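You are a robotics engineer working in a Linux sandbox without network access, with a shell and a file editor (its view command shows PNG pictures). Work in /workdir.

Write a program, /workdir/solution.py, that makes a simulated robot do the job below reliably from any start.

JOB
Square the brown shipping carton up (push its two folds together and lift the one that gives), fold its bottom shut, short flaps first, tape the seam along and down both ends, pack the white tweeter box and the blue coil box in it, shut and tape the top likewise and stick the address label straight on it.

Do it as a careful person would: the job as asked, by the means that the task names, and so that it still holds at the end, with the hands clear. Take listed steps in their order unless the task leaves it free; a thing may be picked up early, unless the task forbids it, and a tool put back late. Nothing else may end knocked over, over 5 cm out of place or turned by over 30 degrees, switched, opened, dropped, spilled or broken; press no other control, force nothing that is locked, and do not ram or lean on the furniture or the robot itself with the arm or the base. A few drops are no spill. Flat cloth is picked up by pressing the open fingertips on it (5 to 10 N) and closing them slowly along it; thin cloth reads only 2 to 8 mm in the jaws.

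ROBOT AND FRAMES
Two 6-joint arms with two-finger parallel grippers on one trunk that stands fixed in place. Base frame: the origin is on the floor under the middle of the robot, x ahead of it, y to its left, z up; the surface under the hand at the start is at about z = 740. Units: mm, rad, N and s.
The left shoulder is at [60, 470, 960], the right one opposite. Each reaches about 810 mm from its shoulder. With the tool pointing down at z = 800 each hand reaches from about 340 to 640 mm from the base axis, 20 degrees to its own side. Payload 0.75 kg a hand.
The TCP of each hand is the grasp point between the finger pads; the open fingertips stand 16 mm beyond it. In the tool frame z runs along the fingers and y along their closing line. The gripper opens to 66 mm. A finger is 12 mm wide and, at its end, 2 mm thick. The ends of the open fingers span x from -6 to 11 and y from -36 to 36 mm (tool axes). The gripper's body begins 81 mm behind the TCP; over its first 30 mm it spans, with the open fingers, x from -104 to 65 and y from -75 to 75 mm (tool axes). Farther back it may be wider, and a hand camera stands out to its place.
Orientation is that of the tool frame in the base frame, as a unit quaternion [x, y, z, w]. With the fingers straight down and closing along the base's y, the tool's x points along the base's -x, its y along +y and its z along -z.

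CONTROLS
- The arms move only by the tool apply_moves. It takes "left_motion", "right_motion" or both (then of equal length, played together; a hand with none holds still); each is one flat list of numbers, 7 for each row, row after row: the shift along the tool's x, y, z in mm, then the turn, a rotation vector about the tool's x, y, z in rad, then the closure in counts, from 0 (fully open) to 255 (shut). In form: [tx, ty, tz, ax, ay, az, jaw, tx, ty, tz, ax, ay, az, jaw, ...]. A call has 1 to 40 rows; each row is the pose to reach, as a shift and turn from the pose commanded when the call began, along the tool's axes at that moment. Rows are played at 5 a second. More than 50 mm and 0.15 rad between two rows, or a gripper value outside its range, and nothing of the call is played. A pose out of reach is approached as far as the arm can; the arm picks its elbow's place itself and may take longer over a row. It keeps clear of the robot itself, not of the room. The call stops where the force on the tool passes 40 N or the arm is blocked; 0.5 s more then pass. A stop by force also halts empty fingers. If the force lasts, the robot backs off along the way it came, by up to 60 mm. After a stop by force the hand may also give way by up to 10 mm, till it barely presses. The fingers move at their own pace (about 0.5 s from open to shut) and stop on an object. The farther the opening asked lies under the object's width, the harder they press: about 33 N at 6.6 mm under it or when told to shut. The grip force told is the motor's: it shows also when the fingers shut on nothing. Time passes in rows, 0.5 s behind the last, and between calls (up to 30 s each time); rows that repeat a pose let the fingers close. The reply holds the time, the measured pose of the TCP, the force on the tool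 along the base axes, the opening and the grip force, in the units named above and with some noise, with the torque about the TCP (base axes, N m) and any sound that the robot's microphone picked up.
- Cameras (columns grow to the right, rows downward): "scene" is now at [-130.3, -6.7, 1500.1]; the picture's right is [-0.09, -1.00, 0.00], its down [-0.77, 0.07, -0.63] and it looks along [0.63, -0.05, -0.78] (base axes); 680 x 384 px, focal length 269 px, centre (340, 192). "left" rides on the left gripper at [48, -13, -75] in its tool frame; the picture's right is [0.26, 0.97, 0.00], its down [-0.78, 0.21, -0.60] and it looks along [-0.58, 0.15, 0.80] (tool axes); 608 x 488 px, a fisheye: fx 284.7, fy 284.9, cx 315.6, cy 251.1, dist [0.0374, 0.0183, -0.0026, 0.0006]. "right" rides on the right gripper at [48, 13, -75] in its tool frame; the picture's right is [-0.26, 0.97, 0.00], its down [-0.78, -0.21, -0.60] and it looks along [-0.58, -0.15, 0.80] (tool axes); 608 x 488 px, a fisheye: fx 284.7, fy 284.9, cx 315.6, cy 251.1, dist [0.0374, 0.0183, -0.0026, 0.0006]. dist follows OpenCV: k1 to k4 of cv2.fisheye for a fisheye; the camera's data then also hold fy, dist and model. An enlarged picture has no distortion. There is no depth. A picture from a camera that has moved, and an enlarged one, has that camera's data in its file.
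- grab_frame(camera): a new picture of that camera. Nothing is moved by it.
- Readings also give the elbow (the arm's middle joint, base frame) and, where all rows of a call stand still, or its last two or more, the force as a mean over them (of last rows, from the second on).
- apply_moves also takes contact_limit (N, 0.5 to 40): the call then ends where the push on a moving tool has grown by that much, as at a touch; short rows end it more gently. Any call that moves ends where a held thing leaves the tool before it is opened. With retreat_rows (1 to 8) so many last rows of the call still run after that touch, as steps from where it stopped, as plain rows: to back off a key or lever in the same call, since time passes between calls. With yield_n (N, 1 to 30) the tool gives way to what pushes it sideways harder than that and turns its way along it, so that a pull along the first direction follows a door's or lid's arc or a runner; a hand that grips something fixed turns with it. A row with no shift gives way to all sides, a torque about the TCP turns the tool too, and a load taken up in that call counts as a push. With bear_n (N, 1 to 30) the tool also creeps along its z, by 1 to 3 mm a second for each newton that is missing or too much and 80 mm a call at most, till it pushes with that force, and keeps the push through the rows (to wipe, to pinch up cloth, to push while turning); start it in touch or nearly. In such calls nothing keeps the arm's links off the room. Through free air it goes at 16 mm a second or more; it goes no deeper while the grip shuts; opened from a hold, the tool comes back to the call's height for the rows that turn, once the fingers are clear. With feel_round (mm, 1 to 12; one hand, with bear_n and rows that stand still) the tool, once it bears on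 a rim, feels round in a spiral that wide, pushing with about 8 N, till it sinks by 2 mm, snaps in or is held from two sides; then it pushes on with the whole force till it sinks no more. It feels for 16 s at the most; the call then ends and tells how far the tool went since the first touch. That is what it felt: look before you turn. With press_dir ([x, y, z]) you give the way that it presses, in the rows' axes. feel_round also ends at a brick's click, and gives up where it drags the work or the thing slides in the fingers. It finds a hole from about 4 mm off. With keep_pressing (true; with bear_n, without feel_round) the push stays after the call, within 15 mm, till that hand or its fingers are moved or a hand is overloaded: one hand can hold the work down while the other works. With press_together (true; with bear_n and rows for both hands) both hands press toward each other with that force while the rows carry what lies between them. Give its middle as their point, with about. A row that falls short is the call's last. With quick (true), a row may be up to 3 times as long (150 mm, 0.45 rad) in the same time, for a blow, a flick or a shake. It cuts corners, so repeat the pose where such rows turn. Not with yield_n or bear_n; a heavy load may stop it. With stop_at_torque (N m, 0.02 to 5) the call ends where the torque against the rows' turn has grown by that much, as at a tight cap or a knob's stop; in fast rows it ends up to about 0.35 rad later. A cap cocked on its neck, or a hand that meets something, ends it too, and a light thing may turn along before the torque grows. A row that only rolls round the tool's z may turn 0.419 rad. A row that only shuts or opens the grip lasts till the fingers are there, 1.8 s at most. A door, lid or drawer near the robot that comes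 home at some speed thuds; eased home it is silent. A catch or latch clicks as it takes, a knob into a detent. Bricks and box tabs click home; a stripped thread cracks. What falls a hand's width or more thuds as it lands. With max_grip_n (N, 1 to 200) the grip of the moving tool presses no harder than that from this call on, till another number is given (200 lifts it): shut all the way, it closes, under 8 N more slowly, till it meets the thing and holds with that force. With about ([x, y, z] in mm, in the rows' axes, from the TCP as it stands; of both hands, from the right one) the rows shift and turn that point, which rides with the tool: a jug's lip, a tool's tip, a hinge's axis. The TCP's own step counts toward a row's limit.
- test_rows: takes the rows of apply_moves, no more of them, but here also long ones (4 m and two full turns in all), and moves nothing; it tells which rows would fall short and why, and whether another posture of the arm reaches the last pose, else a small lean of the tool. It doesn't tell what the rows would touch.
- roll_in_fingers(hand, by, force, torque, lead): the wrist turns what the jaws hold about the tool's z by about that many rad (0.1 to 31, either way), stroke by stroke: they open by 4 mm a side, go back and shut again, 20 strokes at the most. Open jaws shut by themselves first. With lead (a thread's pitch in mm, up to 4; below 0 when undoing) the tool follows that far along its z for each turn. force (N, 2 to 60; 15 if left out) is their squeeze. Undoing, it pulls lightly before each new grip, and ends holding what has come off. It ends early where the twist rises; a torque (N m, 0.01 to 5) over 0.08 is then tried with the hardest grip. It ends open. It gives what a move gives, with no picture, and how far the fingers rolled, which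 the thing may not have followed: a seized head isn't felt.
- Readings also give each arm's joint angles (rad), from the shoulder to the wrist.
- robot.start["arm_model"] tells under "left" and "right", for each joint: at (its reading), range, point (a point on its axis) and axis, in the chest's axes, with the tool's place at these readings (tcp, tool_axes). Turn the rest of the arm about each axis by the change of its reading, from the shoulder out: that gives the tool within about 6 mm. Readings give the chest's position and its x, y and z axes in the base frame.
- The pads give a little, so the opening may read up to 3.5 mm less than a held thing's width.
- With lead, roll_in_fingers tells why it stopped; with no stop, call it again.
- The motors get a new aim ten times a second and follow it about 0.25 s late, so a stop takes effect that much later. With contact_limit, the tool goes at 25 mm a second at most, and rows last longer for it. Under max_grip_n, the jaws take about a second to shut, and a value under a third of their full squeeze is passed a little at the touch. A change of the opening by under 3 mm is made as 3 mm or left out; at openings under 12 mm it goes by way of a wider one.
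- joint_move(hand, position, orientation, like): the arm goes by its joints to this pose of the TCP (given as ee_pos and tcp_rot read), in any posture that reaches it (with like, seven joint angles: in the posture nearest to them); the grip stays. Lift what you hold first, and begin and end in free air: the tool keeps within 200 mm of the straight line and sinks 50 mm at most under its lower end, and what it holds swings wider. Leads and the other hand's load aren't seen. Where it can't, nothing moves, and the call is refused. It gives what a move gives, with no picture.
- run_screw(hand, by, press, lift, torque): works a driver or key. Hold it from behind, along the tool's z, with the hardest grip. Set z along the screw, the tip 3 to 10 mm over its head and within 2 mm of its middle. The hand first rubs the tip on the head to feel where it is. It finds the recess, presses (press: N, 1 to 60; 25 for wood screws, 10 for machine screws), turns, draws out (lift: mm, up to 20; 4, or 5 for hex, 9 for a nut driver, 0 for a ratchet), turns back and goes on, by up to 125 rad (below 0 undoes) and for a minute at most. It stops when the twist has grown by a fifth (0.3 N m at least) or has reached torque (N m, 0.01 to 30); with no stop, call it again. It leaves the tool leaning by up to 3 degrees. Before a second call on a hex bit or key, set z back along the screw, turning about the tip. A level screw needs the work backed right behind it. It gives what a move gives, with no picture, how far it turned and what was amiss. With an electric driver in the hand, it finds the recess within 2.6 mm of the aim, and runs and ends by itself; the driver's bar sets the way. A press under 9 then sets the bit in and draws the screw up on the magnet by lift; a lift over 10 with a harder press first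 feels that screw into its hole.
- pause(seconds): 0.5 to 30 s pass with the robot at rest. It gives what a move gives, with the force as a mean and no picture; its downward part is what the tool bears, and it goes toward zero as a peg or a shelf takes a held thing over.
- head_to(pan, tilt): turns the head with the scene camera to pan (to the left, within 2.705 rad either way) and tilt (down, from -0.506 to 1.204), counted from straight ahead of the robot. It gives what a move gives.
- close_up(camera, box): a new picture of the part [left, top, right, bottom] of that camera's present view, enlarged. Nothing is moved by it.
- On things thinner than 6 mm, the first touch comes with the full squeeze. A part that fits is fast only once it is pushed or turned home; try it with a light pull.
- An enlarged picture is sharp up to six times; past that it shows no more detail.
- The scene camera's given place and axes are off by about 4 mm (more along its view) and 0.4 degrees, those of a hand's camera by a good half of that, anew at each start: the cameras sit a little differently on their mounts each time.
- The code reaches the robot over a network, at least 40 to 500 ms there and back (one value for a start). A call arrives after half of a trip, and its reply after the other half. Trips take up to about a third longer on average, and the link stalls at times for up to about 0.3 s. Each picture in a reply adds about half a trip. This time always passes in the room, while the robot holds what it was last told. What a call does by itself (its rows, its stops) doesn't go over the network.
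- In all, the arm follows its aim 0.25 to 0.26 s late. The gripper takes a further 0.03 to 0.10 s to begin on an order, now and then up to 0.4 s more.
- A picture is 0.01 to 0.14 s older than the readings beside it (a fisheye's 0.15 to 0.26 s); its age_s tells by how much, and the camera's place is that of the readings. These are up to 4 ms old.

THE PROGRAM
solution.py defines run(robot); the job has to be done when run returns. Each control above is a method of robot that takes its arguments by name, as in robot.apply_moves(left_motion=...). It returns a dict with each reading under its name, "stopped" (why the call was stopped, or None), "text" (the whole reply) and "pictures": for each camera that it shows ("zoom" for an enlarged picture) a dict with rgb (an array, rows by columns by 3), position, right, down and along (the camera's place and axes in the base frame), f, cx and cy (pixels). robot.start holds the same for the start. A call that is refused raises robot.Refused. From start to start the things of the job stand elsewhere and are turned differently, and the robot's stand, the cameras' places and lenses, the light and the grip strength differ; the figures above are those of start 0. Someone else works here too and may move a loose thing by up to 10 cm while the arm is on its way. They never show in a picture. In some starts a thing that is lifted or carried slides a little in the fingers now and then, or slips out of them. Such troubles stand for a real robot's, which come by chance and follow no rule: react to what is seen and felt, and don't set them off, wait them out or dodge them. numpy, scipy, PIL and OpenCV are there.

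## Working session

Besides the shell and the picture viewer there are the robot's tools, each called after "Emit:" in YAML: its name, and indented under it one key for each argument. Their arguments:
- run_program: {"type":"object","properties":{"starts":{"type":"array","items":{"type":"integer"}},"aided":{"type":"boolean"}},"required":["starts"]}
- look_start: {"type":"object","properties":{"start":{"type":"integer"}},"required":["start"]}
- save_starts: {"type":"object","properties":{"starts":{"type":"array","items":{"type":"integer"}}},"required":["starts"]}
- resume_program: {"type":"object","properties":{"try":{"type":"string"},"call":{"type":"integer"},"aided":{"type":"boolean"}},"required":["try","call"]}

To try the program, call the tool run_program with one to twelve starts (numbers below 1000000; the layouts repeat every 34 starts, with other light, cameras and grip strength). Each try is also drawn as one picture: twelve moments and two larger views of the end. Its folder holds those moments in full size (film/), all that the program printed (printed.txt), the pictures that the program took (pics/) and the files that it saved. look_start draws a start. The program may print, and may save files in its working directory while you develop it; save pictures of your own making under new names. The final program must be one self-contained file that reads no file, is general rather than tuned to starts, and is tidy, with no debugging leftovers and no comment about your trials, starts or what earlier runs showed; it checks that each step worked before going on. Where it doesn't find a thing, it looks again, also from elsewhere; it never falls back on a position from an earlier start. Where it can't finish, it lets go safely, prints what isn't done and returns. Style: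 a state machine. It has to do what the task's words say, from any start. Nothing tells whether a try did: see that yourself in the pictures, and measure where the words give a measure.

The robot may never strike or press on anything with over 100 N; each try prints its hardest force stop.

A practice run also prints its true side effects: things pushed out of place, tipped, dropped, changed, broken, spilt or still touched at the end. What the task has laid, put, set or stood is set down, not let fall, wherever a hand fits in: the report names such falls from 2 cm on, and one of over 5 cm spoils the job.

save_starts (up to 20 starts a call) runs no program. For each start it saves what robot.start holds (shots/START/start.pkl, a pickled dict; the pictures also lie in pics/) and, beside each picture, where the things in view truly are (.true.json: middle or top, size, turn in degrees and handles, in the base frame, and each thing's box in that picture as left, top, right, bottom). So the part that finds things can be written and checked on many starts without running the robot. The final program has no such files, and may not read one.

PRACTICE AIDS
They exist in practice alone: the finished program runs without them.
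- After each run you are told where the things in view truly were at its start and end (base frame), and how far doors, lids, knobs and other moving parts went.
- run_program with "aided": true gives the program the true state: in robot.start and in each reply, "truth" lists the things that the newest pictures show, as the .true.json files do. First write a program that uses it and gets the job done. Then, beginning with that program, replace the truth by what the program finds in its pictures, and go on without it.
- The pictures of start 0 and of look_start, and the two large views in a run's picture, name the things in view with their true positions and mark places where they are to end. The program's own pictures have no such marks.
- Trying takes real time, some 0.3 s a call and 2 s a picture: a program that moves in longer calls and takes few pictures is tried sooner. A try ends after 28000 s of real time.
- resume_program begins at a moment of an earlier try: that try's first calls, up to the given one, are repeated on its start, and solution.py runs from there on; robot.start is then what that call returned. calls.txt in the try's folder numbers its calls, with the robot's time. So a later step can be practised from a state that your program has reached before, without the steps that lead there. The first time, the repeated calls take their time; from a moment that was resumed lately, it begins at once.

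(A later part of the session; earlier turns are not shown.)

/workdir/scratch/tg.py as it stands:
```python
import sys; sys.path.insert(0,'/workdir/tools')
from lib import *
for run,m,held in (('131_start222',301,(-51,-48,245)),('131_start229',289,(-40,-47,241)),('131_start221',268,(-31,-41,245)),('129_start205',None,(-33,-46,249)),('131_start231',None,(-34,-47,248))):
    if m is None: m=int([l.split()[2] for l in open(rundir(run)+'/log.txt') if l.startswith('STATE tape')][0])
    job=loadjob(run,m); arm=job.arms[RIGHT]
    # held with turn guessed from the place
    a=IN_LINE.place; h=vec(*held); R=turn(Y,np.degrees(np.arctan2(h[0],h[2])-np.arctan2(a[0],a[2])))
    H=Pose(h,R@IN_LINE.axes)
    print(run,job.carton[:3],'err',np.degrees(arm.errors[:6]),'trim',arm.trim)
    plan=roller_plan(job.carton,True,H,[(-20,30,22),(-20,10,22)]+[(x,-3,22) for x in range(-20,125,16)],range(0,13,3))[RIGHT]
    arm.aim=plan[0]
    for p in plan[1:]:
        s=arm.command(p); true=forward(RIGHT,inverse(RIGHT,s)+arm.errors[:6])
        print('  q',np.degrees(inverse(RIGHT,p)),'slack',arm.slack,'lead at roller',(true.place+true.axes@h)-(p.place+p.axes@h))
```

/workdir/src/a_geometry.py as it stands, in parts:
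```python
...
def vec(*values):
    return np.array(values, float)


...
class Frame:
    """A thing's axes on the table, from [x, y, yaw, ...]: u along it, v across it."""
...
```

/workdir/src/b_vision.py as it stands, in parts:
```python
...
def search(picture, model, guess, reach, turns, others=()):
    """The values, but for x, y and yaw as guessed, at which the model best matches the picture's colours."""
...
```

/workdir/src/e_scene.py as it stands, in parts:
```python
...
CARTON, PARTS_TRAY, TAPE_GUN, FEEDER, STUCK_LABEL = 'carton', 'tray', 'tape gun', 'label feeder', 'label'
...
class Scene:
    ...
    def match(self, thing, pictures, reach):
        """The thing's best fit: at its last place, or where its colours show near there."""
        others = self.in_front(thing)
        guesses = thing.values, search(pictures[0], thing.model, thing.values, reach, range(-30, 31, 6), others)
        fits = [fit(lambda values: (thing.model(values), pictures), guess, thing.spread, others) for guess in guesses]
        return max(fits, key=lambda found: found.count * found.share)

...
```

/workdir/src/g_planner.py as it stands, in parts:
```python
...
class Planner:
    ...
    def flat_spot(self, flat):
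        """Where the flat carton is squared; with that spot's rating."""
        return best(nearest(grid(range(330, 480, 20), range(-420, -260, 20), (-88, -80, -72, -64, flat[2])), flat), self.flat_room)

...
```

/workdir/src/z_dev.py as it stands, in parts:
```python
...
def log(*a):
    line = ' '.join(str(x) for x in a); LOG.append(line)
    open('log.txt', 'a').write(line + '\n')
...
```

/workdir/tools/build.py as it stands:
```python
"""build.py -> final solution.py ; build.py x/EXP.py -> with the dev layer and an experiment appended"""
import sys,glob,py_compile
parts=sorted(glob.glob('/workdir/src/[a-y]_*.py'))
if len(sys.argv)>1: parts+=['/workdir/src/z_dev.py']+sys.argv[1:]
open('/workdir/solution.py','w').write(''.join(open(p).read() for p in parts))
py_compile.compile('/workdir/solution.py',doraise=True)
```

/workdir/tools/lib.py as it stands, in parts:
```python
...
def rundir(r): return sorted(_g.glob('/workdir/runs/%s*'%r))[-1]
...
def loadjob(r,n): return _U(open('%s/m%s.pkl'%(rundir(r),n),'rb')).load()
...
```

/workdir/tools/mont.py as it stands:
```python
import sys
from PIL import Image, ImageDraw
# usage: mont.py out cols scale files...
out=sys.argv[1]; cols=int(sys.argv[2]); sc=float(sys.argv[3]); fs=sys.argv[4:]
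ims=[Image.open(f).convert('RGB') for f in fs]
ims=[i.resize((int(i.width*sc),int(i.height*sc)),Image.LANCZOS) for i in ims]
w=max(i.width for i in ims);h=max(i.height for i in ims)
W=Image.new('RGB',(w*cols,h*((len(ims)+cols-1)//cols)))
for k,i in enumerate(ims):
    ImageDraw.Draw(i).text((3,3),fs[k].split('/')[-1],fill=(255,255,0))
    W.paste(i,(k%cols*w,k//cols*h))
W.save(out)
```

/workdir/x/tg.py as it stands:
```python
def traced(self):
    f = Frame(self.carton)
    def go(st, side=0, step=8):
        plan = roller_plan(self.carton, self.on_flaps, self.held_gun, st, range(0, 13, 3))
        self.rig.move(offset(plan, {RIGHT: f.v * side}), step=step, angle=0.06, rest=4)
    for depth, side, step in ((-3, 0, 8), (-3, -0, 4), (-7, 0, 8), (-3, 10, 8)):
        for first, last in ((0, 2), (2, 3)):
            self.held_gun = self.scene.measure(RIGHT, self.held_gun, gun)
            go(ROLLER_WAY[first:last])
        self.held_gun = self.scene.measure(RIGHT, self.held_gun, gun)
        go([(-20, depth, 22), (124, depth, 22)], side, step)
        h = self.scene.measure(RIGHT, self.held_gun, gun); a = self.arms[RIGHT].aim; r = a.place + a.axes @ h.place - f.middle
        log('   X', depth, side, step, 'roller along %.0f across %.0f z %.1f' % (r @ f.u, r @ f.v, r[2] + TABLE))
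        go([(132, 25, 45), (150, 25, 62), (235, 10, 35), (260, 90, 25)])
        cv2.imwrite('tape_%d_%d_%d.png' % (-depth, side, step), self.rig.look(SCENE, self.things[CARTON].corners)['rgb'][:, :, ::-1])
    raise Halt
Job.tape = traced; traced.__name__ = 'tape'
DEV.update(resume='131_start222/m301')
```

Emit:
resume_program:
  try: "131_start222"
  call: 301
  aided: true

```text
start 222: the program ran to its end; ended at 766 s after 23 calls; force stops 0; side effects: ship tray was pushed out of place; picture: runs/133_start222/film.png
truly, at the start (base frame, mm): brown shipping carton middle [402.0, -367.0, 742.0], turned -74.0 degrees; white tweeter box middle [310.0, 0.0, 769.0], turned -92.0 degrees; brown shipping carton inside top [359.0, -379.0, 818.0], turned -74.0 degrees; blue coil box middle [310.0, -90.0, 765.0], turned -88.0 degrees; address label middle [462.0, 3.0, 815.0], turned -88.0 degrees; orange parts tray middle [310.0, -45.0, 746.0], turned -90.0 degrees; brown shipping carton back bottom flap middle [357.0, -535.0, 751.0], turned to 0.0 degrees (shut 90.0, open 0.0); brown shipping carton front bottom flap middle [317.0, -391.0, 742.0], turned to 0.0 degrees (shut 90.0, open 0.0); brown shipping carton left bottom flap middle [311.0, -356.0, 748.0], turned to 0.0 degrees (shut 90.0, open 0.0); label feeder middle [488.0, 4.0, 777.0], turned -88.0 degrees; brown shipping carton back wall middle [443.0, -511.0, 751.0], turned to 178.0 degrees (shut 90.0, open 0.0); brown shipping carton left wall middle [393.0, -333.0, 748.0], turned to 2.0 degrees (shut 90.0, open 0.0); brown shipping carton back top flap middle [528.0, -487.0, 751.0], turned to 0.0 degrees (shut 90.0, open 0.0); brown shipping carton front top flap middle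 [488.0, -343.0, 742.0], turned to 0.0 degrees (shut 90.0, open 0.0); brown shipping carton left top flap middle [475.0, -310.0, 748.0], turned to 0.0 degrees (shut 90.0, open 0.0); red tape gun middle [411.0, -706.0, 769.0], turned 14.0 degrees
truly, at the end (base frame, mm): brown shipping carton middle [260.0, -158.0, 866.0], turned -98.0 degrees; white tweeter box middle [308.0, 127.0, 769.0], turned -92.0 degrees; brown shipping carton inside top [336.0, -168.0, 911.0], turned -98.0 degrees; blue coil box middle [307.0, 37.0, 765.0], turned -88.0 degrees; address label middle [462.0, 3.0, 815.0], turned -88.0 degrees; red tape gun middle [410.0, -707.0, 769.0], turned 13.0 degrees; orange parts tray middle [308.0, 82.0, 746.0], turned -91.0 degrees; brown shipping carton left bottom flap middle [346.0, -94.0, 913.0], turned to 90.2 degrees (shut 90.0, open 0.0); lid middle [-130.0, -780.0, 973.0], turned 90.0 degrees; brown shipping carton front bottom flap middle [297.0, -163.0, 917.0], turned to 90.3 degrees (shut 90.0, open 0.0)
truly, parts that move: brown shipping carton back bottom flap turns from 90 (shut) to 0 (open) degrees: 0 at the start, 0 to 90.2 on the way, 90.2 at the end; brown shipping carton front bottom flap turns from 90 (shut) to 0 (open) degrees: 0 at the start, 0 to 90.3 on the way, 90.3 at the end; brown shipping carton left bottom flap turns from 90 (shut) to 0 (open) degrees: 0 at the start, 0 to 90.2 on the way, 90.2 at the end; brown shipping carton back wall turns from 90 (shut) to 0 (open) degrees: 178 at the start, 89.1 to 178 on the way, 89.1 at the end; brown shipping carton left wall turns from 90 (shut) to 0 (open) degrees: 2 at the start, 2 to 2 on the way, 2 at the end; brown shipping carton back top flap turns from 90 (shut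) to 0 (open) degrees: 0 at the start, 0 to 3.6 on the way, 3.6 at the end; brown shipping carton front top flap turns from 90 (shut) to 0 (open) degrees: 0 at the start, -0.9 to 1 on the way, 1 at the end; brown shipping carton left top flap turns from 90 (shut) to 0 (open) degrees: 0 at the start, 0 to 0.1 on the way, 0.1 at the end
tape 301 | tape: the right hand cannot follow its path
calls 324
```

```bash
cd /workdir; r=$(ls -d runs/133*); grep " X\|gun" $r/log.txt | cut -c1-120; python3 tools/mont.py scratch/m.png 2 0.6 $r/tape_3_0_8.png $r/tape_3_0_4.png $r/tape_7_0_8.png $r/tape_3_10_8.png
```

```text
  gun 303 0.72/62 in -34,-45,248 at 517,-587,891 lean 17 side 17 err 3,-0,-1
  gun 307 0.85/61 in -47,-47,244 at 354,-150,966 lean 24 side 1 err 1,3,0
  gun 310 0.85/63 in -50,-48,245 at 344,-146,948 lean 22 side 0 err 3,3,-0
  gun 313 0.86/56 in -35,-16,248 at 312,-258,929 lean 28 side -3 err 5,1,-2
   X -3 0 8 roller along 95 across -15 z 929.0Traceback (most recent call last):
  File "/workdir/tools/mont.py", line 5, in <module>
    ims=[Image.open(f).convert('RGB') for f in fs]
         ~~~~~~~~~~^^^
    fp = builtins.open(filename, "rb")
FileNotFoundError: [Errno 2] No such file or directory: 'runs/133_start222/tape_3_0_8.png'
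```

View /workdir/scratch/m.png

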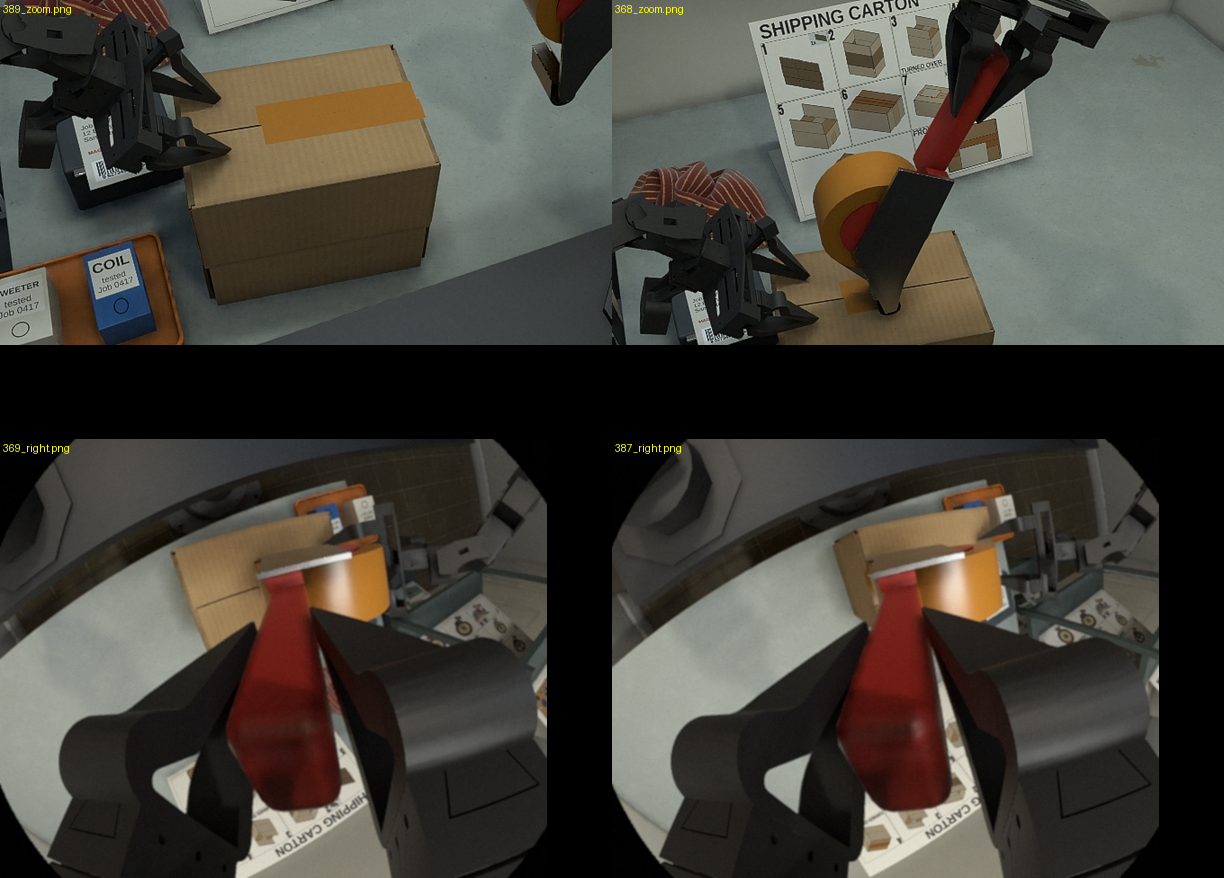

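```bash
cd /workdir; sed -i 's/, (260, 90, 25)\]/]/; s/((-3, 0, 8), (-3, -0, 4), (-7, 0, 8), (-3, 10, 8))/((-3, 0, 8), (-7, 0, 8), (-3, 0, 4), (-3, 12, 8))/' x/tg.py; python3 tools/build.py x/tg.py
```

```text
(no output)
```

Emit:
resume_program:
  try: "131_start222"
  call: 301
  aided: true

```text
start 222: the program ran to its end; ended at 829 s after 55 calls; force stops 0; side effects: ship tray was pushed out of place; ship carton back bottom is still touched; ship carton front bottom is still touched; ship gun is still touched; picture: runs/134_start222/film.png
truly, at the start (base frame, mm): brown shipping carton middle [402.0, -367.0, 742.0], turned -74.0 degrees; white tweeter box middle [310.0, 0.0, 769.0], turned -92.0 degrees; brown shipping carton inside top [359.0, -379.0, 818.0], turned -74.0 degrees; blue coil box middle [310.0, -90.0, 765.0], turned -88.0 degrees; address label middle [462.0, 3.0, 815.0], turned -88.0 degrees; orange parts tray middle [310.0, -45.0, 746.0], turned -90.0 degrees; brown shipping carton back bottom flap middle [357.0, -535.0, 751.0], turned to 0.0 degrees (shut 90.0, open 0.0); brown shipping carton front bottom flap middle [317.0, -391.0, 742.0], turned to 0.0 degrees (shut 90.0, open 0.0); brown shipping carton left bottom flap middle [311.0, -356.0, 748.0], turned to 0.0 degrees (shut 90.0, open 0.0); label feeder middle [488.0, 4.0, 777.0], turned -88.0 degrees; brown shipping carton back wall middle [443.0, -511.0, 751.0], turned to 178.0 degrees (shut 90.0, open 0.0); brown shipping carton left wall middle [393.0, -333.0, 748.0], turned to 2.0 degrees (shut 90.0, open 0.0); brown shipping carton back top flap middle [528.0, -487.0, 751.0], turned to 0.0 degrees (shut 90.0, open 0.0); brown shipping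 carton front top flap middle [488.0, -343.0, 742.0], turned to 0.0 degrees (shut 90.0, open 0.0); brown shipping carton left top flap middle [475.0, -310.0, 748.0], turned to 0.0 degrees (shut 90.0, open 0.0); red tape gun middle [411.0, -706.0, 769.0], turned 14.0 degrees
truly, at the end (base frame, mm): brown shipping carton middle [261.0, -158.0, 866.0], turned -98.0 degrees; white tweeter box middle [308.0, 127.0, 769.0], turned -92.0 degrees; brown shipping carton inside top [337.0, -169.0, 911.0], turned -98.0 degrees; blue coil box middle [307.0, 37.0, 765.0], turned -88.0 degrees; address label middle [462.0, 3.0, 815.0], turned -88.0 degrees; brown shipping carton left bottom flap middle [348.0, -95.0, 913.0], turned to 90.3 degrees (shut 90.0, open 0.0); brown shipping carton left wall middle [353.0, -57.0, 866.0], turned to 90.9 degrees (shut 90.0, open 0.0); brown shipping carton back bottom flap middle [376.0, -172.0, 917.0], turned to 90.3 degrees (shut 90.0, open 0.0); brown shipping carton front bottom flap middle [299.0, -164.0, 917.0], turned to 90.3 degrees (shut 90.0, open 0.0); brown shipping carton back wall middle [414.0, -177.0, 866.0], turned to 89.1 degrees (shut 90.0, open 0.0); red tape gun middle [301.0, -403.0, 1085.0], turned 83.0 degrees; brown shipping carton left top flap middle [353.0, -57.0, 782.0], turned to 0.1 degrees (shut 90.0, open 0.0); brown shipping carton right bottom flap middle [327.0, -240.0, 913.0], turned to 90.3 degrees (shut 90.0, open 0.0); brown shipping carton front top flap middle [261.0, -158.0, 778.0], turned to -0.4 degrees (shut 90.0, open 0.0); brown shipping carton right wall middle [323.0, -278.0, 866.0], turned to 90.9 degrees (shut 90.0, open 0.0); label feeder middle [488.0, 4.0, 777.0], turned -88.0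 degrees
truly, parts that move: brown shipping carton back bottom flap turns from 90 (shut) to 0 (open) degrees: 0 at the start, 0 to 90.3 on the way, 90.3 at the end; brown shipping carton front bottom flap turns from 90 (shut) to 0 (open) degrees: 0 at the start, 0 to 90.3 on the way, 90.3 at the end; brown shipping carton left bottom flap turns from 90 (shut) to 0 (open) degrees: 0 at the start, 0 to 90.3 on the way, 90.3 at the end; brown shipping carton back wall turns from 90 (shut) to 0 (open) degrees: 178 at the start, 89.1 to 178 on the way, 89.1 at the end; brown shipping carton left wall turns from 90 (shut) to 0 (open) degrees: 2 at the start, 2 to 90.9 on the way, 90.9 at the end; brown shipping carton back top flap turns from 90 (shut) to 0 (open) degrees: 0 at the start, 0 to 3.6 on the way, 3.6 at the end; brown shipping carton front top flap turns from 90 (shut) to 0 (open) degrees: 0 at the start, -0.9 to 0 on the way, -0.4 at the end; brown shipping carton left top flap turns from 90 (shut) to 0 (open) degrees: 0 at the start, 0 to 0.1 on the way, 0.1 at the end
tape 301 | calls 356
```

```bash
cd /workdir; r=$(ls -d runs/134*); grep " X\|gun" $r/log.txt | cut -c1-120; rm scratch/m.png; python3 tools/mont.py scratch/m.png 2 0.6 $r/tape_3_0_8.png $r/tape_7_0_8.png $r/tape_3_0_4.png $r/tape_3_12_8.png
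```

```text
  gun 303 0.72/62 in -34,-45,248 at 517,-587,891 lean 17 side 17 err 3,-0,-1
  gun 307 0.83/55 in -48,-47,243 at 354,-150,967 lean 24 side 1 err 1,3,0
  gun 310 0.85/62 in -49,-47,245 at 343,-145,948 lean 22 side 0 err 2,2,0
  gun 313 0.91/59 in -39,-17,245 at 318,-260,930 lean 27 side -1 err 4,1,-1
   X -3 0 8 roller along 97 across -10 z 929.7
  gun 317 0.69/47 in -43,-44,245 at 304,-396,932 lean 36 side 0 err 3,-1,-1
  gun 321 0.79/54 in -55,-47,244 at 353,-149,963 lean 24 side 1 err 3,3,-0
  gun 324 0.85/60 in -56,-49,244 at 342,-147,948 lean 22 side 0 err 3,2,-1
  gun 327 0.83/50 in -42,-12,245 at 315,-254,929 lean 28 side -2 err 3,1,-2
   X -7 0 8 roller along 91 across -13 z 929.2
  gun 331 0.70/51 in -49,-44,243 at 304,-395,934 lean 30 side -0 err 3,-0,-0
  gun 334 0.80/56 in -61,-45,243 at 353,-146,962 lean 24 side 1 err 2,3,0
  gun 337 0.84/63 in -62,-44,241 at 343,-146,952 lean 22 side 0 err 3,3,-0
  gun 341 0.87/60 in -51,-15,242 at 316,-261,929 lean 27 side -1 err 4,1,-2
   X -3 0 4 roller along 98 across -11 z 929.3
  gun 345 0.70/57 in -56,-61,241 at 304,-413,923 lean 23 side 0 err 3,-0,-1
  gun 348 0.84/71 in -65,-61,241 at 350,-146,962 lean 25 side 0 err 3,2,-0
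  gun 351 0.87/73 in -69,-60,241 at 345,-145,950 lean 22 side 0 err 4,2,-1
  gun 354 0.85/62 in -56,-29,245 at 327,-260,930 lean 27 side -1 err 3,0,-1
   X -3 12 8 roller along 96 across -1 z 929.8
```

View /workdir/scratch/m.png

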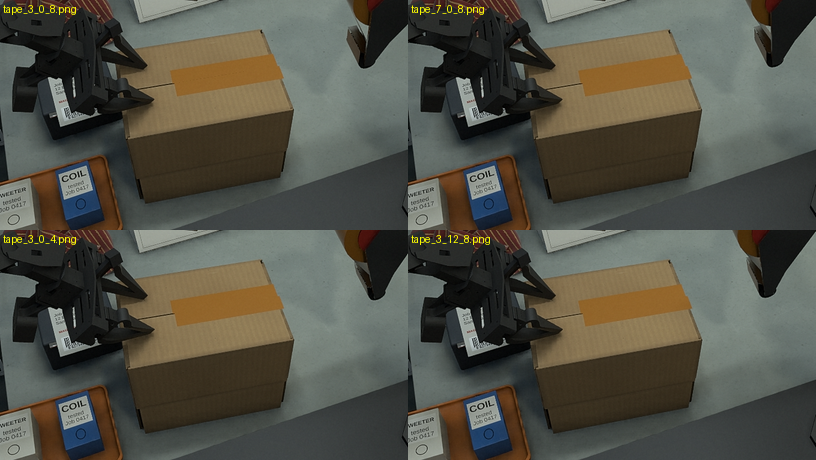

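```bash
cd /workdir; cat runs/12[679]_*/printed.txt runs/131_*/printed.txt | grep -o "[a-z_]*: [^|]*" | sed 's/[0-9.]\+/N/g' | cut -c1-90 | sort | uniq -c | sort -rn; sed -n 1,12p src/g_planner.py; grep -n "def sliding" -B1 -A42 src/g_planner.py
```

```text
     15 make_room: the feeder does not move
     10 check_tape: the seam is not taped
      8 make_room: the left hand has lost what it held
      8 find_gun: the tape gun cannot be found
      5 survey: the carton cannot be found
      3 take_fold: the carton is out of reach
      2 tape: the right hand has lost what it held
      2 pack: stopped in row N (left hand): the force on the tool passed its limit at N N (the rea
      2 overbend: the carton is not square
      2 fold_short: the tray's rim was missed
      2 done: square the carton, shut the bottom, pack the boxes, shut the top, stick the label on
      1 tape: stopped in row N (right hand): the held thing left the tool; the commanded pose is n
      1 tape: right hand out of reach, approached as far as the arm can: row N (row N: joint N at 
      1 take_gun: the right hand has lost what it held
      1 shove_gun: stopped in row N (right hand): the force on the tool passed its limit at N N (t
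      1 push_open: the folds were missed
      1 push_open: the fold does not give
      1 pack: the white is out of reach
      1 pack: the tray's rim was missed
      1 make_room: the tray's rim was missed
      1 lay_label: there is no free way for the left hand
      1 fold_short: stopped in row N (left hand): the force on the tool passed its limit at N N (t
      1 find_carton: the carton cannot be found


# ---------------------------------------------------------------- choosing spots and postures

IN_LINE = Pose(vec(4, -37, 242), np.stack([Z, Y, -X], 1))     # the roller and the gun's axes, in the tool's axes
ROLLER_WAY = [(80, 60, 35), (-20, 45, 25), (-20, 30, 22), (-20, -3, 22), (124, -3, 22), (132, 25, 45), (145, 0, 80),
              (138, -13, 80), (105, -13, 80), (105, -32, 80), (105, 25, 80), (150, 25, 62), (235, 10, 35)]


def grid(*ranges):
    return [vec(*values) for values in itertools.product(*ranges)]

52-
53:    def sliding(self, start, goal):
54-        options = itertools.product((15, 22), (90, -90))
55-        return self.suit(functools.partial(rim_plan, start, goal), options, PARTS_TRAY, *BOXES)
56-
57-    def nudging(self, values, by):
58-        return self.suit(functools.partial(nudge_plan, values, by), itertools.product((0, -30, 30), (30, 42), (0, 180)), FEEDER)
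59-
60-    def dragging(self, start, goal):
61-        """The right hand slides the flat carton; to turn it, both hands press on it as far apart as they can."""
62-        def pressing(hand, points):
63-            options = itertools.product(points, (-60, -85) if hand == LEFT else (80,), (35, 43), (90, -90))
64-            plans = (drag_plan(hand, start, goal, *option) for option in options)
65-            return best(plans, lambda plan: self.spare(plan, CARTON), 5)
66-
67-        if abs(goal[2] - start[2]) < 5:
68-            return pressing(RIGHT, [vec(0, 0)])
69-        frames = [Frame(start + (goal - start) * share) for share in (0, 0.33, 0.66, 1)]
70-        points = [point for point in PRESS_POINTS if min(frame(*point)[0] for frame in frames) > max(self.scene.front + 15, 255)]
71-        near = min(points, key=lambda point: max(norm(frame(*point) - SHOULDER[LEFT]) for frame in frames), default=vec(0, 0))
72-        left = pressing(LEFT, [near])
73-        if left[0] < 0:
74-            return left
75-        right = pressing(RIGHT, sorted((point for point in points if 170 < norm(point - near) < 320), key=lambda point: -norm(point - near)))
76-        return min(left[0], right[0]), {**left[1], **(right[1] or {})}
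77-
78-    def squaring(self, lying):
79-        return self.suit(functools.partial(square_plan, lying), itertools.product((0, 20, 35), (41, 35)), CARTON)
80-
81-    def raising(self, lying, goal, on_flaps):
82-        return self.suit(functools.partial(raise_plan, lying, goal, on_flaps), FLAP_PINCHES, CARTON)
83-
84-    def short_flaps(self, carton, on_flaps):
85-        return self.suit(functools.partial(short_flap_plan, carton, on_flaps), [(28,), (35,)], CARTON)
86-
87-    def long_flaps(self, carton, on_flaps):
88-        return self.suit(functools.partial(long_flap_plan, carton, on_flaps), [()], CARTON)
89-
90-    def carrying(self, start, goal, on_flaps):
91-        options = itertools.product((33, 44), (0, 30), (0, 180))
92-        return self.suit(functools.partial(carry_plan, start, goal, 120 if on_flaps else 85), options, CARTON)
93-
94-    def tipping(self, carton, lying):
95-        options = itertools.product((33, 38), (45, 30, 15, 5), (90, -90))
```

```bash
cd /workdir; for r in runs/131_start2{22,28,31,26}; do echo "== $r"; awk '/STATE make_room/{n++} n==1 && /STATE lay_out/{exit} n==1' $r/log.txt | grep -v "see" | cut -c1-110 | head -16; done; echo; grep -n "STATE\|!" runs/131_start208/log.txt | head -12
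```

```text
== runs/131_start222
STATE make_room 62 t=0
  m 67 l 313,52,835 lag 3,-0,5 g27 F-7,10,2
  m 70 l 310,53,768 lag -1,1,3 g27 F3,-3,6
  m 71 l 310,53,765 lag -1,1,-0 g27 F-9,13,2
  m 72 l 309,54,751 lag -2,1,-1 g27 F-8,11,5
  adv 77 10 l 310,52,744 lag -1,-1,2 F-11,18,15
  m 78 l 312,49,751 lag 1,-4,5 g27 F7,-8,-8
  m 79 l 312,49,751 lag 1,-3,5 g4 F5,-6,-2
  ! 80 stopped in row 8 (left hand): the held thing left the tool; the commanded pose is now the measured one
  m 80 l 310,101,747 lag 0,0,0 g0 F-4,6,-0
  m 81 l 309,101,745 lag -1,-0,-3 g12 F-5,8,5
  m 82 l 306,112,797 lag -5,-0,-9 g12 F7,-10,-8
  m 83 l 239,227,1019 lag -1,-3,-5 g12 F2,-1,-8
  m 85 r 300,-742,1043 lag 0,-2,-1 g66 F-1,-0,4
== runs/131_start228
STATE make_room 62 t=0
  m 67 l 426,82,831 lag -1,-1,1 g27 F-10,7,2
  m 70 l 426,83,769 lag 0,-1,4 g27 F4,-2,5
  m 71 l 423,84,764 lag -2,0,-1 g27 F-15,13,3
  m 72 l 425,84,765 lag -0,0,0 g27 F-3,3,-8
  m 73 l 428,82,755 lag 2,-2,3 g27 F5,-3,5
  adv 78 10 l 425,84,744 lag -0,-0,2 F-10,9,8
  m 79 l 427,81,748 lag 2,-3,3 g27 F-11,9,-0
  m 80 l 428,79,749 lag 3,-4,4 g4 F-1,-0,0
  ! 81 stopped in row 11 (left hand): the held thing left the tool; the commanded pose is now the measured one
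  m 81 l 426,154,746 lag 0,0,0 g0 F2,-2,0
  m 82 l 428,155,746 lag 2,0,-1 g12 F-15,10,4
  m 83 l 428,164,797 lag -1,-1,-8 g12 F-2,-0,-8
  m 84 l 242,227,1019 lag 3,-3,-5 g12 F8,-10,4
  m 86 r 304,-741,1041 lag 4,-1,-3 g66 F-6,5,-0
== runs/131_start231
STATE make_room 62 t=0
  m 67 l 331,162,833 lag -0,-2,2 g27 F-4,2,3
  m 70 l 332,163,766 lag 1,-1,1 g27 F1,0,6
  m 71 l 330,163,766 lag -1,-0,1 g27 F-1,1,4
  m 72 l 331,163,755 lag 0,-0,3 g27 F1,-0,6
  adv 78 12 l 329,164,744 lag -1,0,4 F-5,7,12
  m 79 l 329,163,747 lag -1,-0,2 g27 F4,-4,-10
  m 80 l 328,162,749 lag -2,-2,4 g4 F7,-7,-1
  ! 81 stopped in row 8 (left hand): the held thing left the tool; the commanded pose is now the measured one
  m 81 l 331,202,747 lag 0,0,0 g0 F2,-2,0
  m 82 l 330,203,744 lag -0,1,-3 g12 F-7,5,5
  m 83 l 328,213,796 lag -2,0,-10 g12 F6,-7,-8
  m 84 l 242,227,1019 lag 2,-4,-5 g12 F2,-3,-7
  m 86 r 301,-742,1045 lag 1,-1,1 g66 F1,-2,6
== runs/131_start226
STATE make_room 62 t=0
  m 67 l 334,135,832 lag 1,-1,2 g27 F1,1,4
  m 70 l 336,135,767 lag 1,-1,2 g27 F1,-2,5
  m 71 l 334,136,764 lag -1,0,-1 g27 F2,-0,6
  m 72 l 336,137,753 lag 1,1,1 g27 F1,-0,6
  adv 77 10 l 334,136,745 lag 0,0,3 F-4,7,16
  m 78 l 335,136,747 lag 0,-0,1 g27 F4,-6,-9
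  m 79 l 333,135,748 lag -1,-1,2 g5 F4,-6,-2
  m 80 l 334,152,748 lag -1,-5,1 g5 F9,-12,-1
  m 81 l 334,155,748 lag -1,-3,1 g17 F8,-8,-8
  m 82 l 333,155,832 lag -1,-2,2 g17 F-1,-0,-10
  m 83 l 240,229,1026 lag -0,-1,2 g17 F1,-1,-7

1:STATE survey 0 t=0
29:STATE make_room 62 t=0
82:STATE make_room 135 t=328
127:STATE make_room 193 t=470
172:STATE make_room 251 t=611
217:STATE make_room 309 t=751
262:STATE make_room 367 t=893
307:STATE make_room 425 t=1034
352:STATE make_room 483 t=1177
397:STATE tidy_up 541 t=1318
421:  ! 567 stopped in row 9 (left hand): the force on the tool passed its limit at 40 N (the readings are from after the 
```

```bash
cd /workdir; grep -n "def slide_tray" -A24 scratch/src_123/h_job.py | sed -n 8,20p; python3 - <<'E'
import glob,re
for run in ('126','127','129','131'):
    out=[]
    for d in sorted(glob.glob('/workdir/runs/%s_*'%run)):
        L=[l.rstrip() for l in open(d+'/log.txt')]
        for i,l in enumerate(L):
            m=re.match(r'  m \d+ l (-?\d+),(-?\d+),(7[3-6]\d) lag \S+,(-?\d+) g([2-9]|10) ',l)
            if m and re.search(r' g(27|17|2\d) ',L[i-1]):
                slip='!' in L[i+1]
                n=re.match(r'  m \d+ l (-?\d+),(-?\d+),(\d+)',L[i+2 if slip else i+1])
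                out.append('%s%s>%s%s'%(m[3][1:],'' if 'adv' in L[i-2] else 'o',n[3][1:] if n else '?','!' if slip else ''))
    print(run,' '.join(out))
E
```

```text
115-        self.rig.settle(LEFT)
116-        self.rig.move(part(plan, 2, 3), step=6)
117-        if self.arms[LEFT].tip[1] > self.scene.left - 5:        # beyond the table's edge a push would tip the tray
118-            depth, eased = 8, 0
119-            self.rig.shift(LEFT, -Z * depth, step=2)
120-        else:
121-            depth, eased = self.rig.advance(LEFT, -Z, 22, lag=2.5, step=2), 5
122-        check(depth, 'the fingertips do not find the table')
123-        self.rig.shift(LEFT, Z * (eased + 1))
124-        check(2 < self.rig.grip(LEFT, 0, 15) < 9, "the tray's rim was missed")
125-        self.rig.shift(LEFT, -Z * eased)
126-        self.rig.move(offset(part(plan, 3, 4), {LEFT: Z * (1 - depth)}), step=8)
127-        self.rig.grip(LEFT, 17)
126 44>44 45>45 45o>45 43o>43 45>45 45o>45 45>45 45o>45 44>45 44o>44 44>44 45o>45 45>45 45o>45 44>45 44o>44 45>45 45o>45 44>44 45>45 44o>44 45>45 43>43 43o>44 45>45 45o>46 43>44 43o>43 44o>44 46>46 45o>46 46>45 45>45 44o>44 45>45 43o>43 47>47
127 44>44 43o>43 43o>43 47>47 46o>46 47>48 46o>46 47>47 45>45 45>45 45>45 44o>44 45>45 45o>45 46>46 48>48 45>44 45>45 45>45 46>47 46o>46 46>46 45o>45 46>46 45o>45 45o>45 46>47 44>44 45>45
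129 46>48 47>46! 44>46 44o>45 44o>44 48>48 45o>46 46>41 44o>46 46>46 44o>44 45>44 44o>45 44>45 45>46 44o>46 45>46 45o>46 50>45! 49>49 45o>46 45>45 45>44 44o>46 45>45 45>45 44o>45 44>43 43o>45 46>47 46>46 45>45 45o>44 44>45 46>46 46>46
131 48>48 45o>46 47>47 46o>46 48>47 45o>46 51>47! 46>46 48>48 46>46 49>46! 48>48 45o>45 49>50 46o>46 50>47! 47>47 45o>46 45>41 46o>50 49>47! 45o>48 45o>47 50>51 45o>47 48>47! 46o>48 46o>47 45>45 45o>45 48>48 47o>47 47>45 46o>47 49>47! 46o>49 44o>45
```

```bash
cd /workdir; grep -n -B7 "  ! " runs/129_start220/log.txt | grep -v "see" | cut -c1-125 | head -48; sed -n 410,423p runs/131_start208/log.txt | cut -c1-120
```

```text
112-  m 211 l 362,-28,957 lag -1,-0,2 g66 F2,-2,6 r 364,-343,969 lag 2,-2,6 g66 F-0,-1,8
113-  m 212 l 361,-28,954 lag -1,-1,-0 g66 F2,-2,8 r 362,-338,965 lag -1,3,2 g66 F-3,-3,2
114-  m 213 l 363,-27,954 lag 0,1,-1 g66 F-12,18,-5 r 361,-339,962 lag -1,2,-1 g66 F-3,-3,1
115-  m 214 r 362,-341,965 lag -0,1,2 g66 F9,3,-2
116-  m 215 l 364,-89,873 lag 1,-2,7 g66 F12,-26,0 r 363,-279,877 lag 0,4,3 g66 F2,2,9
117-  m 216 l 365,-82,869 lag 4,3,-2 g29 F12,-20,-3 r 361,-282,875 lag -1,0,-0 g29 F10,3,0
118:  ! 217 stopped in row 4 (right hand): the held thing left the tool; the commanded pose is now the measured one
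--
293-  m 480 l 299,189,829 lag -3,-3,-1 g17 F1,-1,5
295-  m 483 l 302,189,765 lag -1,-3,-0 g17 F4,-3,8
296-  m 484 l 301,189,764 lag -2,-3,-1 g17 F10,-8,-8
297-  m 485 l 300,191,764 lag -4,-1,-1 g17 F-2,3,-11
298-  m 486 l 303,188,765 lag -1,-4,-0 g17 F-0,2,-9
299-  m 487 l 303,186,757 lag -0,-6,5 g17 F-2,5,13
300:  ! 488 stopped in row 5 (left hand): the force on the tool passed its limit at 43 N (the readings are from after the 
--
312-  m 499 l 302,194,753 lag -2,2,-12 g17 F1,-2,6
313-  m 500 l 300,194,752 lag -4,2,-12 g17 F8,-7,-10
314-  m 501 l 299,196,755 lag -5,3,-10 g17 F10,-10,-9
315-  m 502 l 301,194,761 lag -3,2,-4 g17 F2,-4,-12
316-  m 503 l 300,196,745 lag -4,4,-7 g17 F3,-2,6
317-  m 504 l 302,196,744 lag -3,4,-1 g16 F-5,8,29
318-  m 505 l 303,192,745 lag -2,-0,0 g6 F-5,5,23
319:  ! 506 stopped in row 4 (left hand): the force on the tool passed its limit at 40 N (the readings are from after the 
320-  m 506 l 305,181,745 lag 0,0,0 g6 F8,-14,-3
321:  ! 507 stopped in row 6 (left hand): the force on the tool passed its limit at 42 N (the readings are from after the 
322-  m 507 l 305,181,745 lag 0,0,0 g6 F8,-10,3
323:  ! 508 stopped in row 3 (left hand): the force on the tool passed its limit at 40 N (the readings are from after the 
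--
397-  m 600 r 364,-351,953 lag 2,-1,-0 g66 F3,-1,-6
399-  m 604 l 372,-29,885 lag 1,-1,3 g66 F4,-3,6 r 364,-344,892 lag 2,-3,3 g66 F0,-2,7
400-  m 605 l 370,-28,880 lag -1,-0,-1 g66 F-5,8,2 r 361,-341,889 lag 0,0,-1 g66 F0,2,6
401-  m 606 l 371,-29,889 lag -1,-1,8 g66 F11,-18,-4
402-  m 607 l 371,-29,883 lag -0,-1,1 g66 F-10,14,2
403-  m 608 l 372,-92,803 lag 2,-5,11 g66 F5,-13,4 r 365,-282,801 lag 2,1,0 g66 F2,2,8
404:  ! 609 stopped in row 3 (left hand): the held thing left the tool; the commanded pose is now the measured one
405-  m 609 l 372,-87,800 lag 0,0,0 g31 F5,-8,-0 r 364,-286,799 lag 0,0,0 g29 F-4,-1,0
406:  ! 610 stopped in row 5 (left hand): the held thing left the tool; the commanded pose is now the measured one
  see 555 tray 308,-30,79 0.99/72 
  see 556 white 299,-74,-103 0.98/41 
  see 557 blue 317,14,81 1.00/44 
  see 558 label  450,-71,10 1.00/46 
  see 559 label  450,-71,10 1.00/46 
  m 560 l 455,3,852 lag -10,-9,2 g0 F-16,4,4
  see 562 label  450,-71,10 0.96/75 
  m 563 l 460,1,772 lag -7,-5,-1 g0 F-14,8,6
  m 564 l 461,2,772 lag -5,-4,-0 g0 F-18,9,6
  m 565 l 461,1,771 lag -5,-5,-1 g0 F-16,5,4
  m 566 l 462,2,772 lag -5,-4,0 g0 F-18,5,5
  ! 567 stopped in row 9 (left hand): the force on the tool passed its limit at 40 N (the readings are from after the 
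  m 567 l 487,-7,761 lag 0,0,0 g0 F-9,9,1
  m 568 l 240,225,1020 lag -0,-5,-4 g0 F9,-10,2
```

```bash
cd /workdir; sed -n 29,81p runs/131_start208/log.txt | cut -c1-100; grep -n "def feeder" -A12 src/c_things.py; grep -n "def flat_spot" -B14 -A14 src/g_planner.py
```

```text
STATE make_room 62 t=0
  see 63 tray 308,-36,79 0.82/62 
  see 64 white 299,-80,-103 0.95/40 
  see 65 blue 317,8,81 1.00/44 
  see 66 tray 308,-36,79 0.99/69 
  m 67 l 328,56,834 lag 1,-2,4 g27 F-8,12,2
  see 69 tray 308,-36,79 0.94/96 
  m 70 l 328,55,769 lag 1,-3,4 g27 F2,-0,6
  m 71 l 325,58,764 lag -2,-0,-1 g27 F-4,5,4
  m 72 l 326,59,764 lag -1,1,-1 g27 F-0,-1,3
  m 73 l 326,58,752 lag -0,0,0 g27 F1,0,6
  adv 80 14 l 326,58,744 lag -1,0,6 F-12,16,17
  m 81 l 327,58,746 lag 0,-0,0 g27 F0,-1,-9
  m 82 l 327,57,748 lag -0,-1,3 g5 F1,-4,-3
  m 83 l 323,119,748 lag -3,-6,2 g5 F10,-14,-3
  m 84 l 325,121,748 lag -1,-3,1 g17 F7,-10,-9
  m 85 l 325,124,829 lag -1,-0,-1 g17 F-2,1,-9
  m 86 l 243,230,1027 lag 3,0,3 g17 F6,-6,-2
  see 87 tray 307,29,79 0.75/53 
  see 88 white 298,-15,-102 0.98/41 
  see 89 blue 315,73,82 1.00/44 
  see 90 label  456,-98,10 1.00/46 
  see 91 label  456,-98,10 1.00/46 
  m 93 r 501,-173,851 lag 1,-2,1 g0 F-6,-3,4
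  see 95 label  456,-98,10 1.00/64 
  m 96 r 501,-167,773 lag 2,-3,1 g0 F-11,-6,6
  m 97 r 500,-165,772 lag 2,-1,-0 g0 F-11,-4,6
  m 98 r 499,-163,772 lag 1,1,-0 g0 F-6,-4,6
  m 99 r 489,-124,853 lag -3,5,3 g0 F-2,0,-9
  m 101 r 300,-739,1045 lag 0,1,1 g0 F10,-10,3
  see 102 label  453,-80,11 1.00/46 
  see 103 label  452,-80,10 1.00/46 
  m 105 r 496,-153,849 lag -0,-1,-1 g0 F3,-0,6
  see 107 label  453,-79,11 1.00/64 
  m 108 r 496,-147,772 lag 1,-1,0 g0 F-11,-7,7
  m 109 r 489,-125,851 lag -4,4,1 g0 F-2,-0,-10
  m 111 r 300,-740,1045 lag 0,-0,1 g0 F9,-9,2
  see 112 label  452,-77,10 1.00/46 
  see 113 label  452,-77,10 1.00/46 
  m 115 r 494,-149,849 lag -1,1,-1 g0 F2,0,6
  see 117 label  452,-77,10 1.00/65 
  m 118 r 494,-145,772 lag -0,-2,-0 g0 F-12,-8,8
  m 119 r 493,-144,771 lag -1,0,-1 g0 F-12,-8,6
  m 120 r 487,-123,852 lag -4,6,2 g0 F-2,1,-10
  m 122 r 301,-740,1045 lag 1,-0,1 g0 F8,-10,2
  see 123 label  451,-75,10 1.00/46 
  see 124 label  451,-75,10 1.00/46 
  m 126 r 492,-148,850 lag -2,-1,-0 g0 F1,-1,3
  see 128 label  451,-75,10 1.00/64 
  m 129 r 493,-143,771 lag 0,-2,-1 g0 F-11,-6,8
  m 130 r 494,-142,772 lag 1,-0,-0 g0 F-11,-6,6
  m 131 r 487,-123,852 lag -4,6,2 g0 F-2,-1,-10
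  m 133 r 301,-741,1045 lag 1,-1,1 g0 F10,-10,2
84:def feeder(values):
85-    """About the label's middle; the yaw points from the label's free end into the feeder."""
86-    return empty_feeder(values) + placed(values, FEEDER_TOP, [((0, 0, 0), block(*LABEL, 0.5), 'bright')])
87-
88-
89-def label(middle, axes):
90-    return [Solid(middle, axes, block(*LABEL, 0.5), 'white')]
91-
92-
93-def stuck_label(values):
94-    return label(at(values, wall_middle(False) + LONG_HINGE + CARD), turn(Z, values[2]))
95-
96-
167-
168-    def flat_room(self, flat):
169-        """The room to square the flat carton at this spot, and to take it up from there. The left arm is a firm stop
170-        only along its reach."""
171-        def ratings():
172-            yield 31 - abs(flat[2] - azimuth(Frame(flat)(-FLAT_LENGTH / 2) - SHOULDER[LEFT]))
173-            yield (flat[0] - self.scene.front - 70) / 2
174-            yield self.free(flat_carton(flat), CARTON)
175-            yield self.free(lying_carton(opened(flat, 134)), CARTON)
176-            yield self.pinch_room(opened(flat, 90))
177-            yield self.squaring(opened(flat, 0))[0]
178-
179-        return least(ratings())
180-
181:    def flat_spot(self, flat):
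182-        """Where the flat carton is squared; with that spot's rating."""
183-        return best(nearest(grid(range(330, 480, 20), range(-420, -260, 20), (-88, -80, -72, -64, flat[2])), flat), self.flat_room)
184-
185-    def work_room(self, carton, on_flaps):
186-        """The room to fold and tape the carton at this spot."""
187-        def ratings():
188-            yield 30 - abs(carton[2] + 90)
189-            yield self.stands(carton)
190-            yield self.long_flaps(carton, on_flaps)[0]
191-            yield self.short_flaps(carton, on_flaps)[0]
192-            for pivot in (turn(Y, -2), turn(Y, 13)):
193-                yield ease(roller_plan(carton, on_flaps, Pose(pivot @ IN_LINE.place, pivot @ IN_LINE.axes), ROLLER_WAY))
194-
195-        return least(ratings())
```

View /workdir/runs/131_start208/film.png

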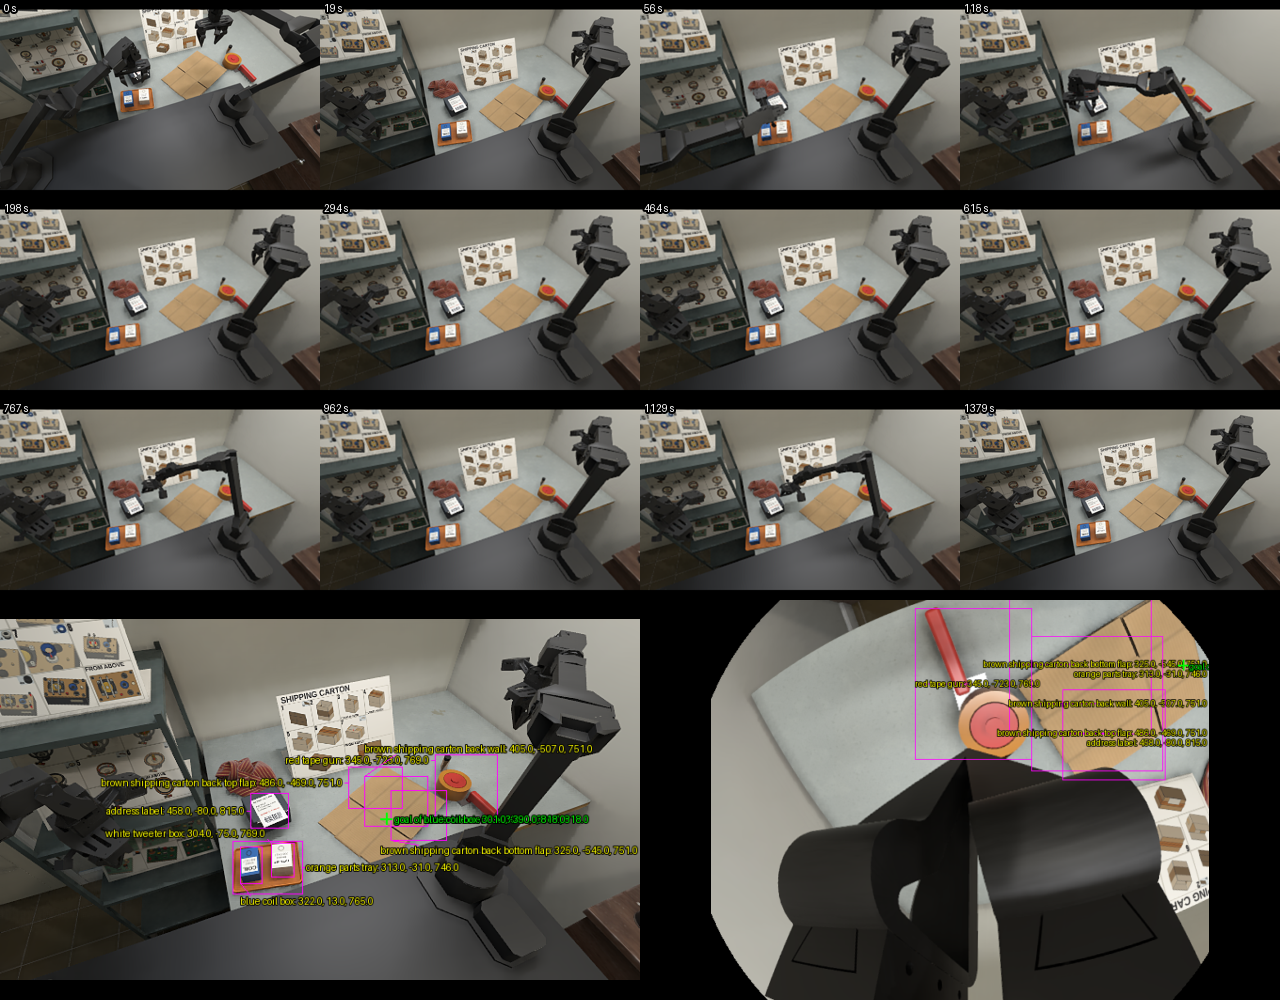

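```bash
cd /workdir; sed -n 76,88p src/c_things.py; cat > scratch/nf.py <<'E'
import sys; sys.path.insert(0,'/workdir/tools')
from lib import *
for run in ('131_start208','131_start242'):
    ms=[int(l.split()[2]) for l in open(rundir(run)+'/log.txt') if l.startswith('STATE make_room')]
    job=loadjob(run,ms[1]); home=Frame(job.feeder_home); f=job.things[FEEDER]
    print(run, job.feeder_home, f.values, job.carton)
    for d in (0,20,26,32,38,44):
        f.values=vec(*(job.feeder_home[:2]+home.v[:2]*d),job.feeder_home[2])
        r,s=job.planner.flat_spot(job.carton); print('  ',d,'%.1f'%r,s)
E
python3 scratch/nf.py
```

```text
    return placed(values, floor, [((0, 0, height / 2 - 0.5), block(width, length, height - 1), name),
                                  ((0, top[0], height - 0.5), top[1], 'bright')])


def empty_feeder(values):
    return placed(values, TABLE, [((30, 0, 36), block(108, 118, 72), 'dark')])


def feeder(values):
    """About the label's middle; the yaw points from the label's free end into the feeder."""
    return empty_feeder(values) + placed(values, FEEDER_TOP, [((0, 0, 0), block(*LABEL, 0.5), 'bright')])


131_start208 [456.2 -97.7  10.2] [447.6 -56.5  10.2] [ 369.  -439.4  -64.8]
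   0 0.1 [ 350. -380.  -80.]
   20 0.4 [ 350. -380.  -80.]
   26 -0.0 [ 390. -380.  -72.]
   32 0.5 [ 350. -360.  -80.]
   38 -0.0 [ 350. -380.  -80.]
   44 1.5 [ 350. -380.  -88.]
131_start242 [455.9 -96.3  10.5] [455.9 -96.3  10.5] [ 370.2 -438.6  -64.6]
   0 0.1 [ 350. -360.  -80.]
   20 0.5 [ 350. -360.  -80.]
   26 -0.2 [ 390. -380.  -72.]
   32 0.0 [ 350. -360.  -80.]
   38 0.2 [ 350. -360.  -80.]
   44 -0.2 [ 450. -300.  -88.]
```

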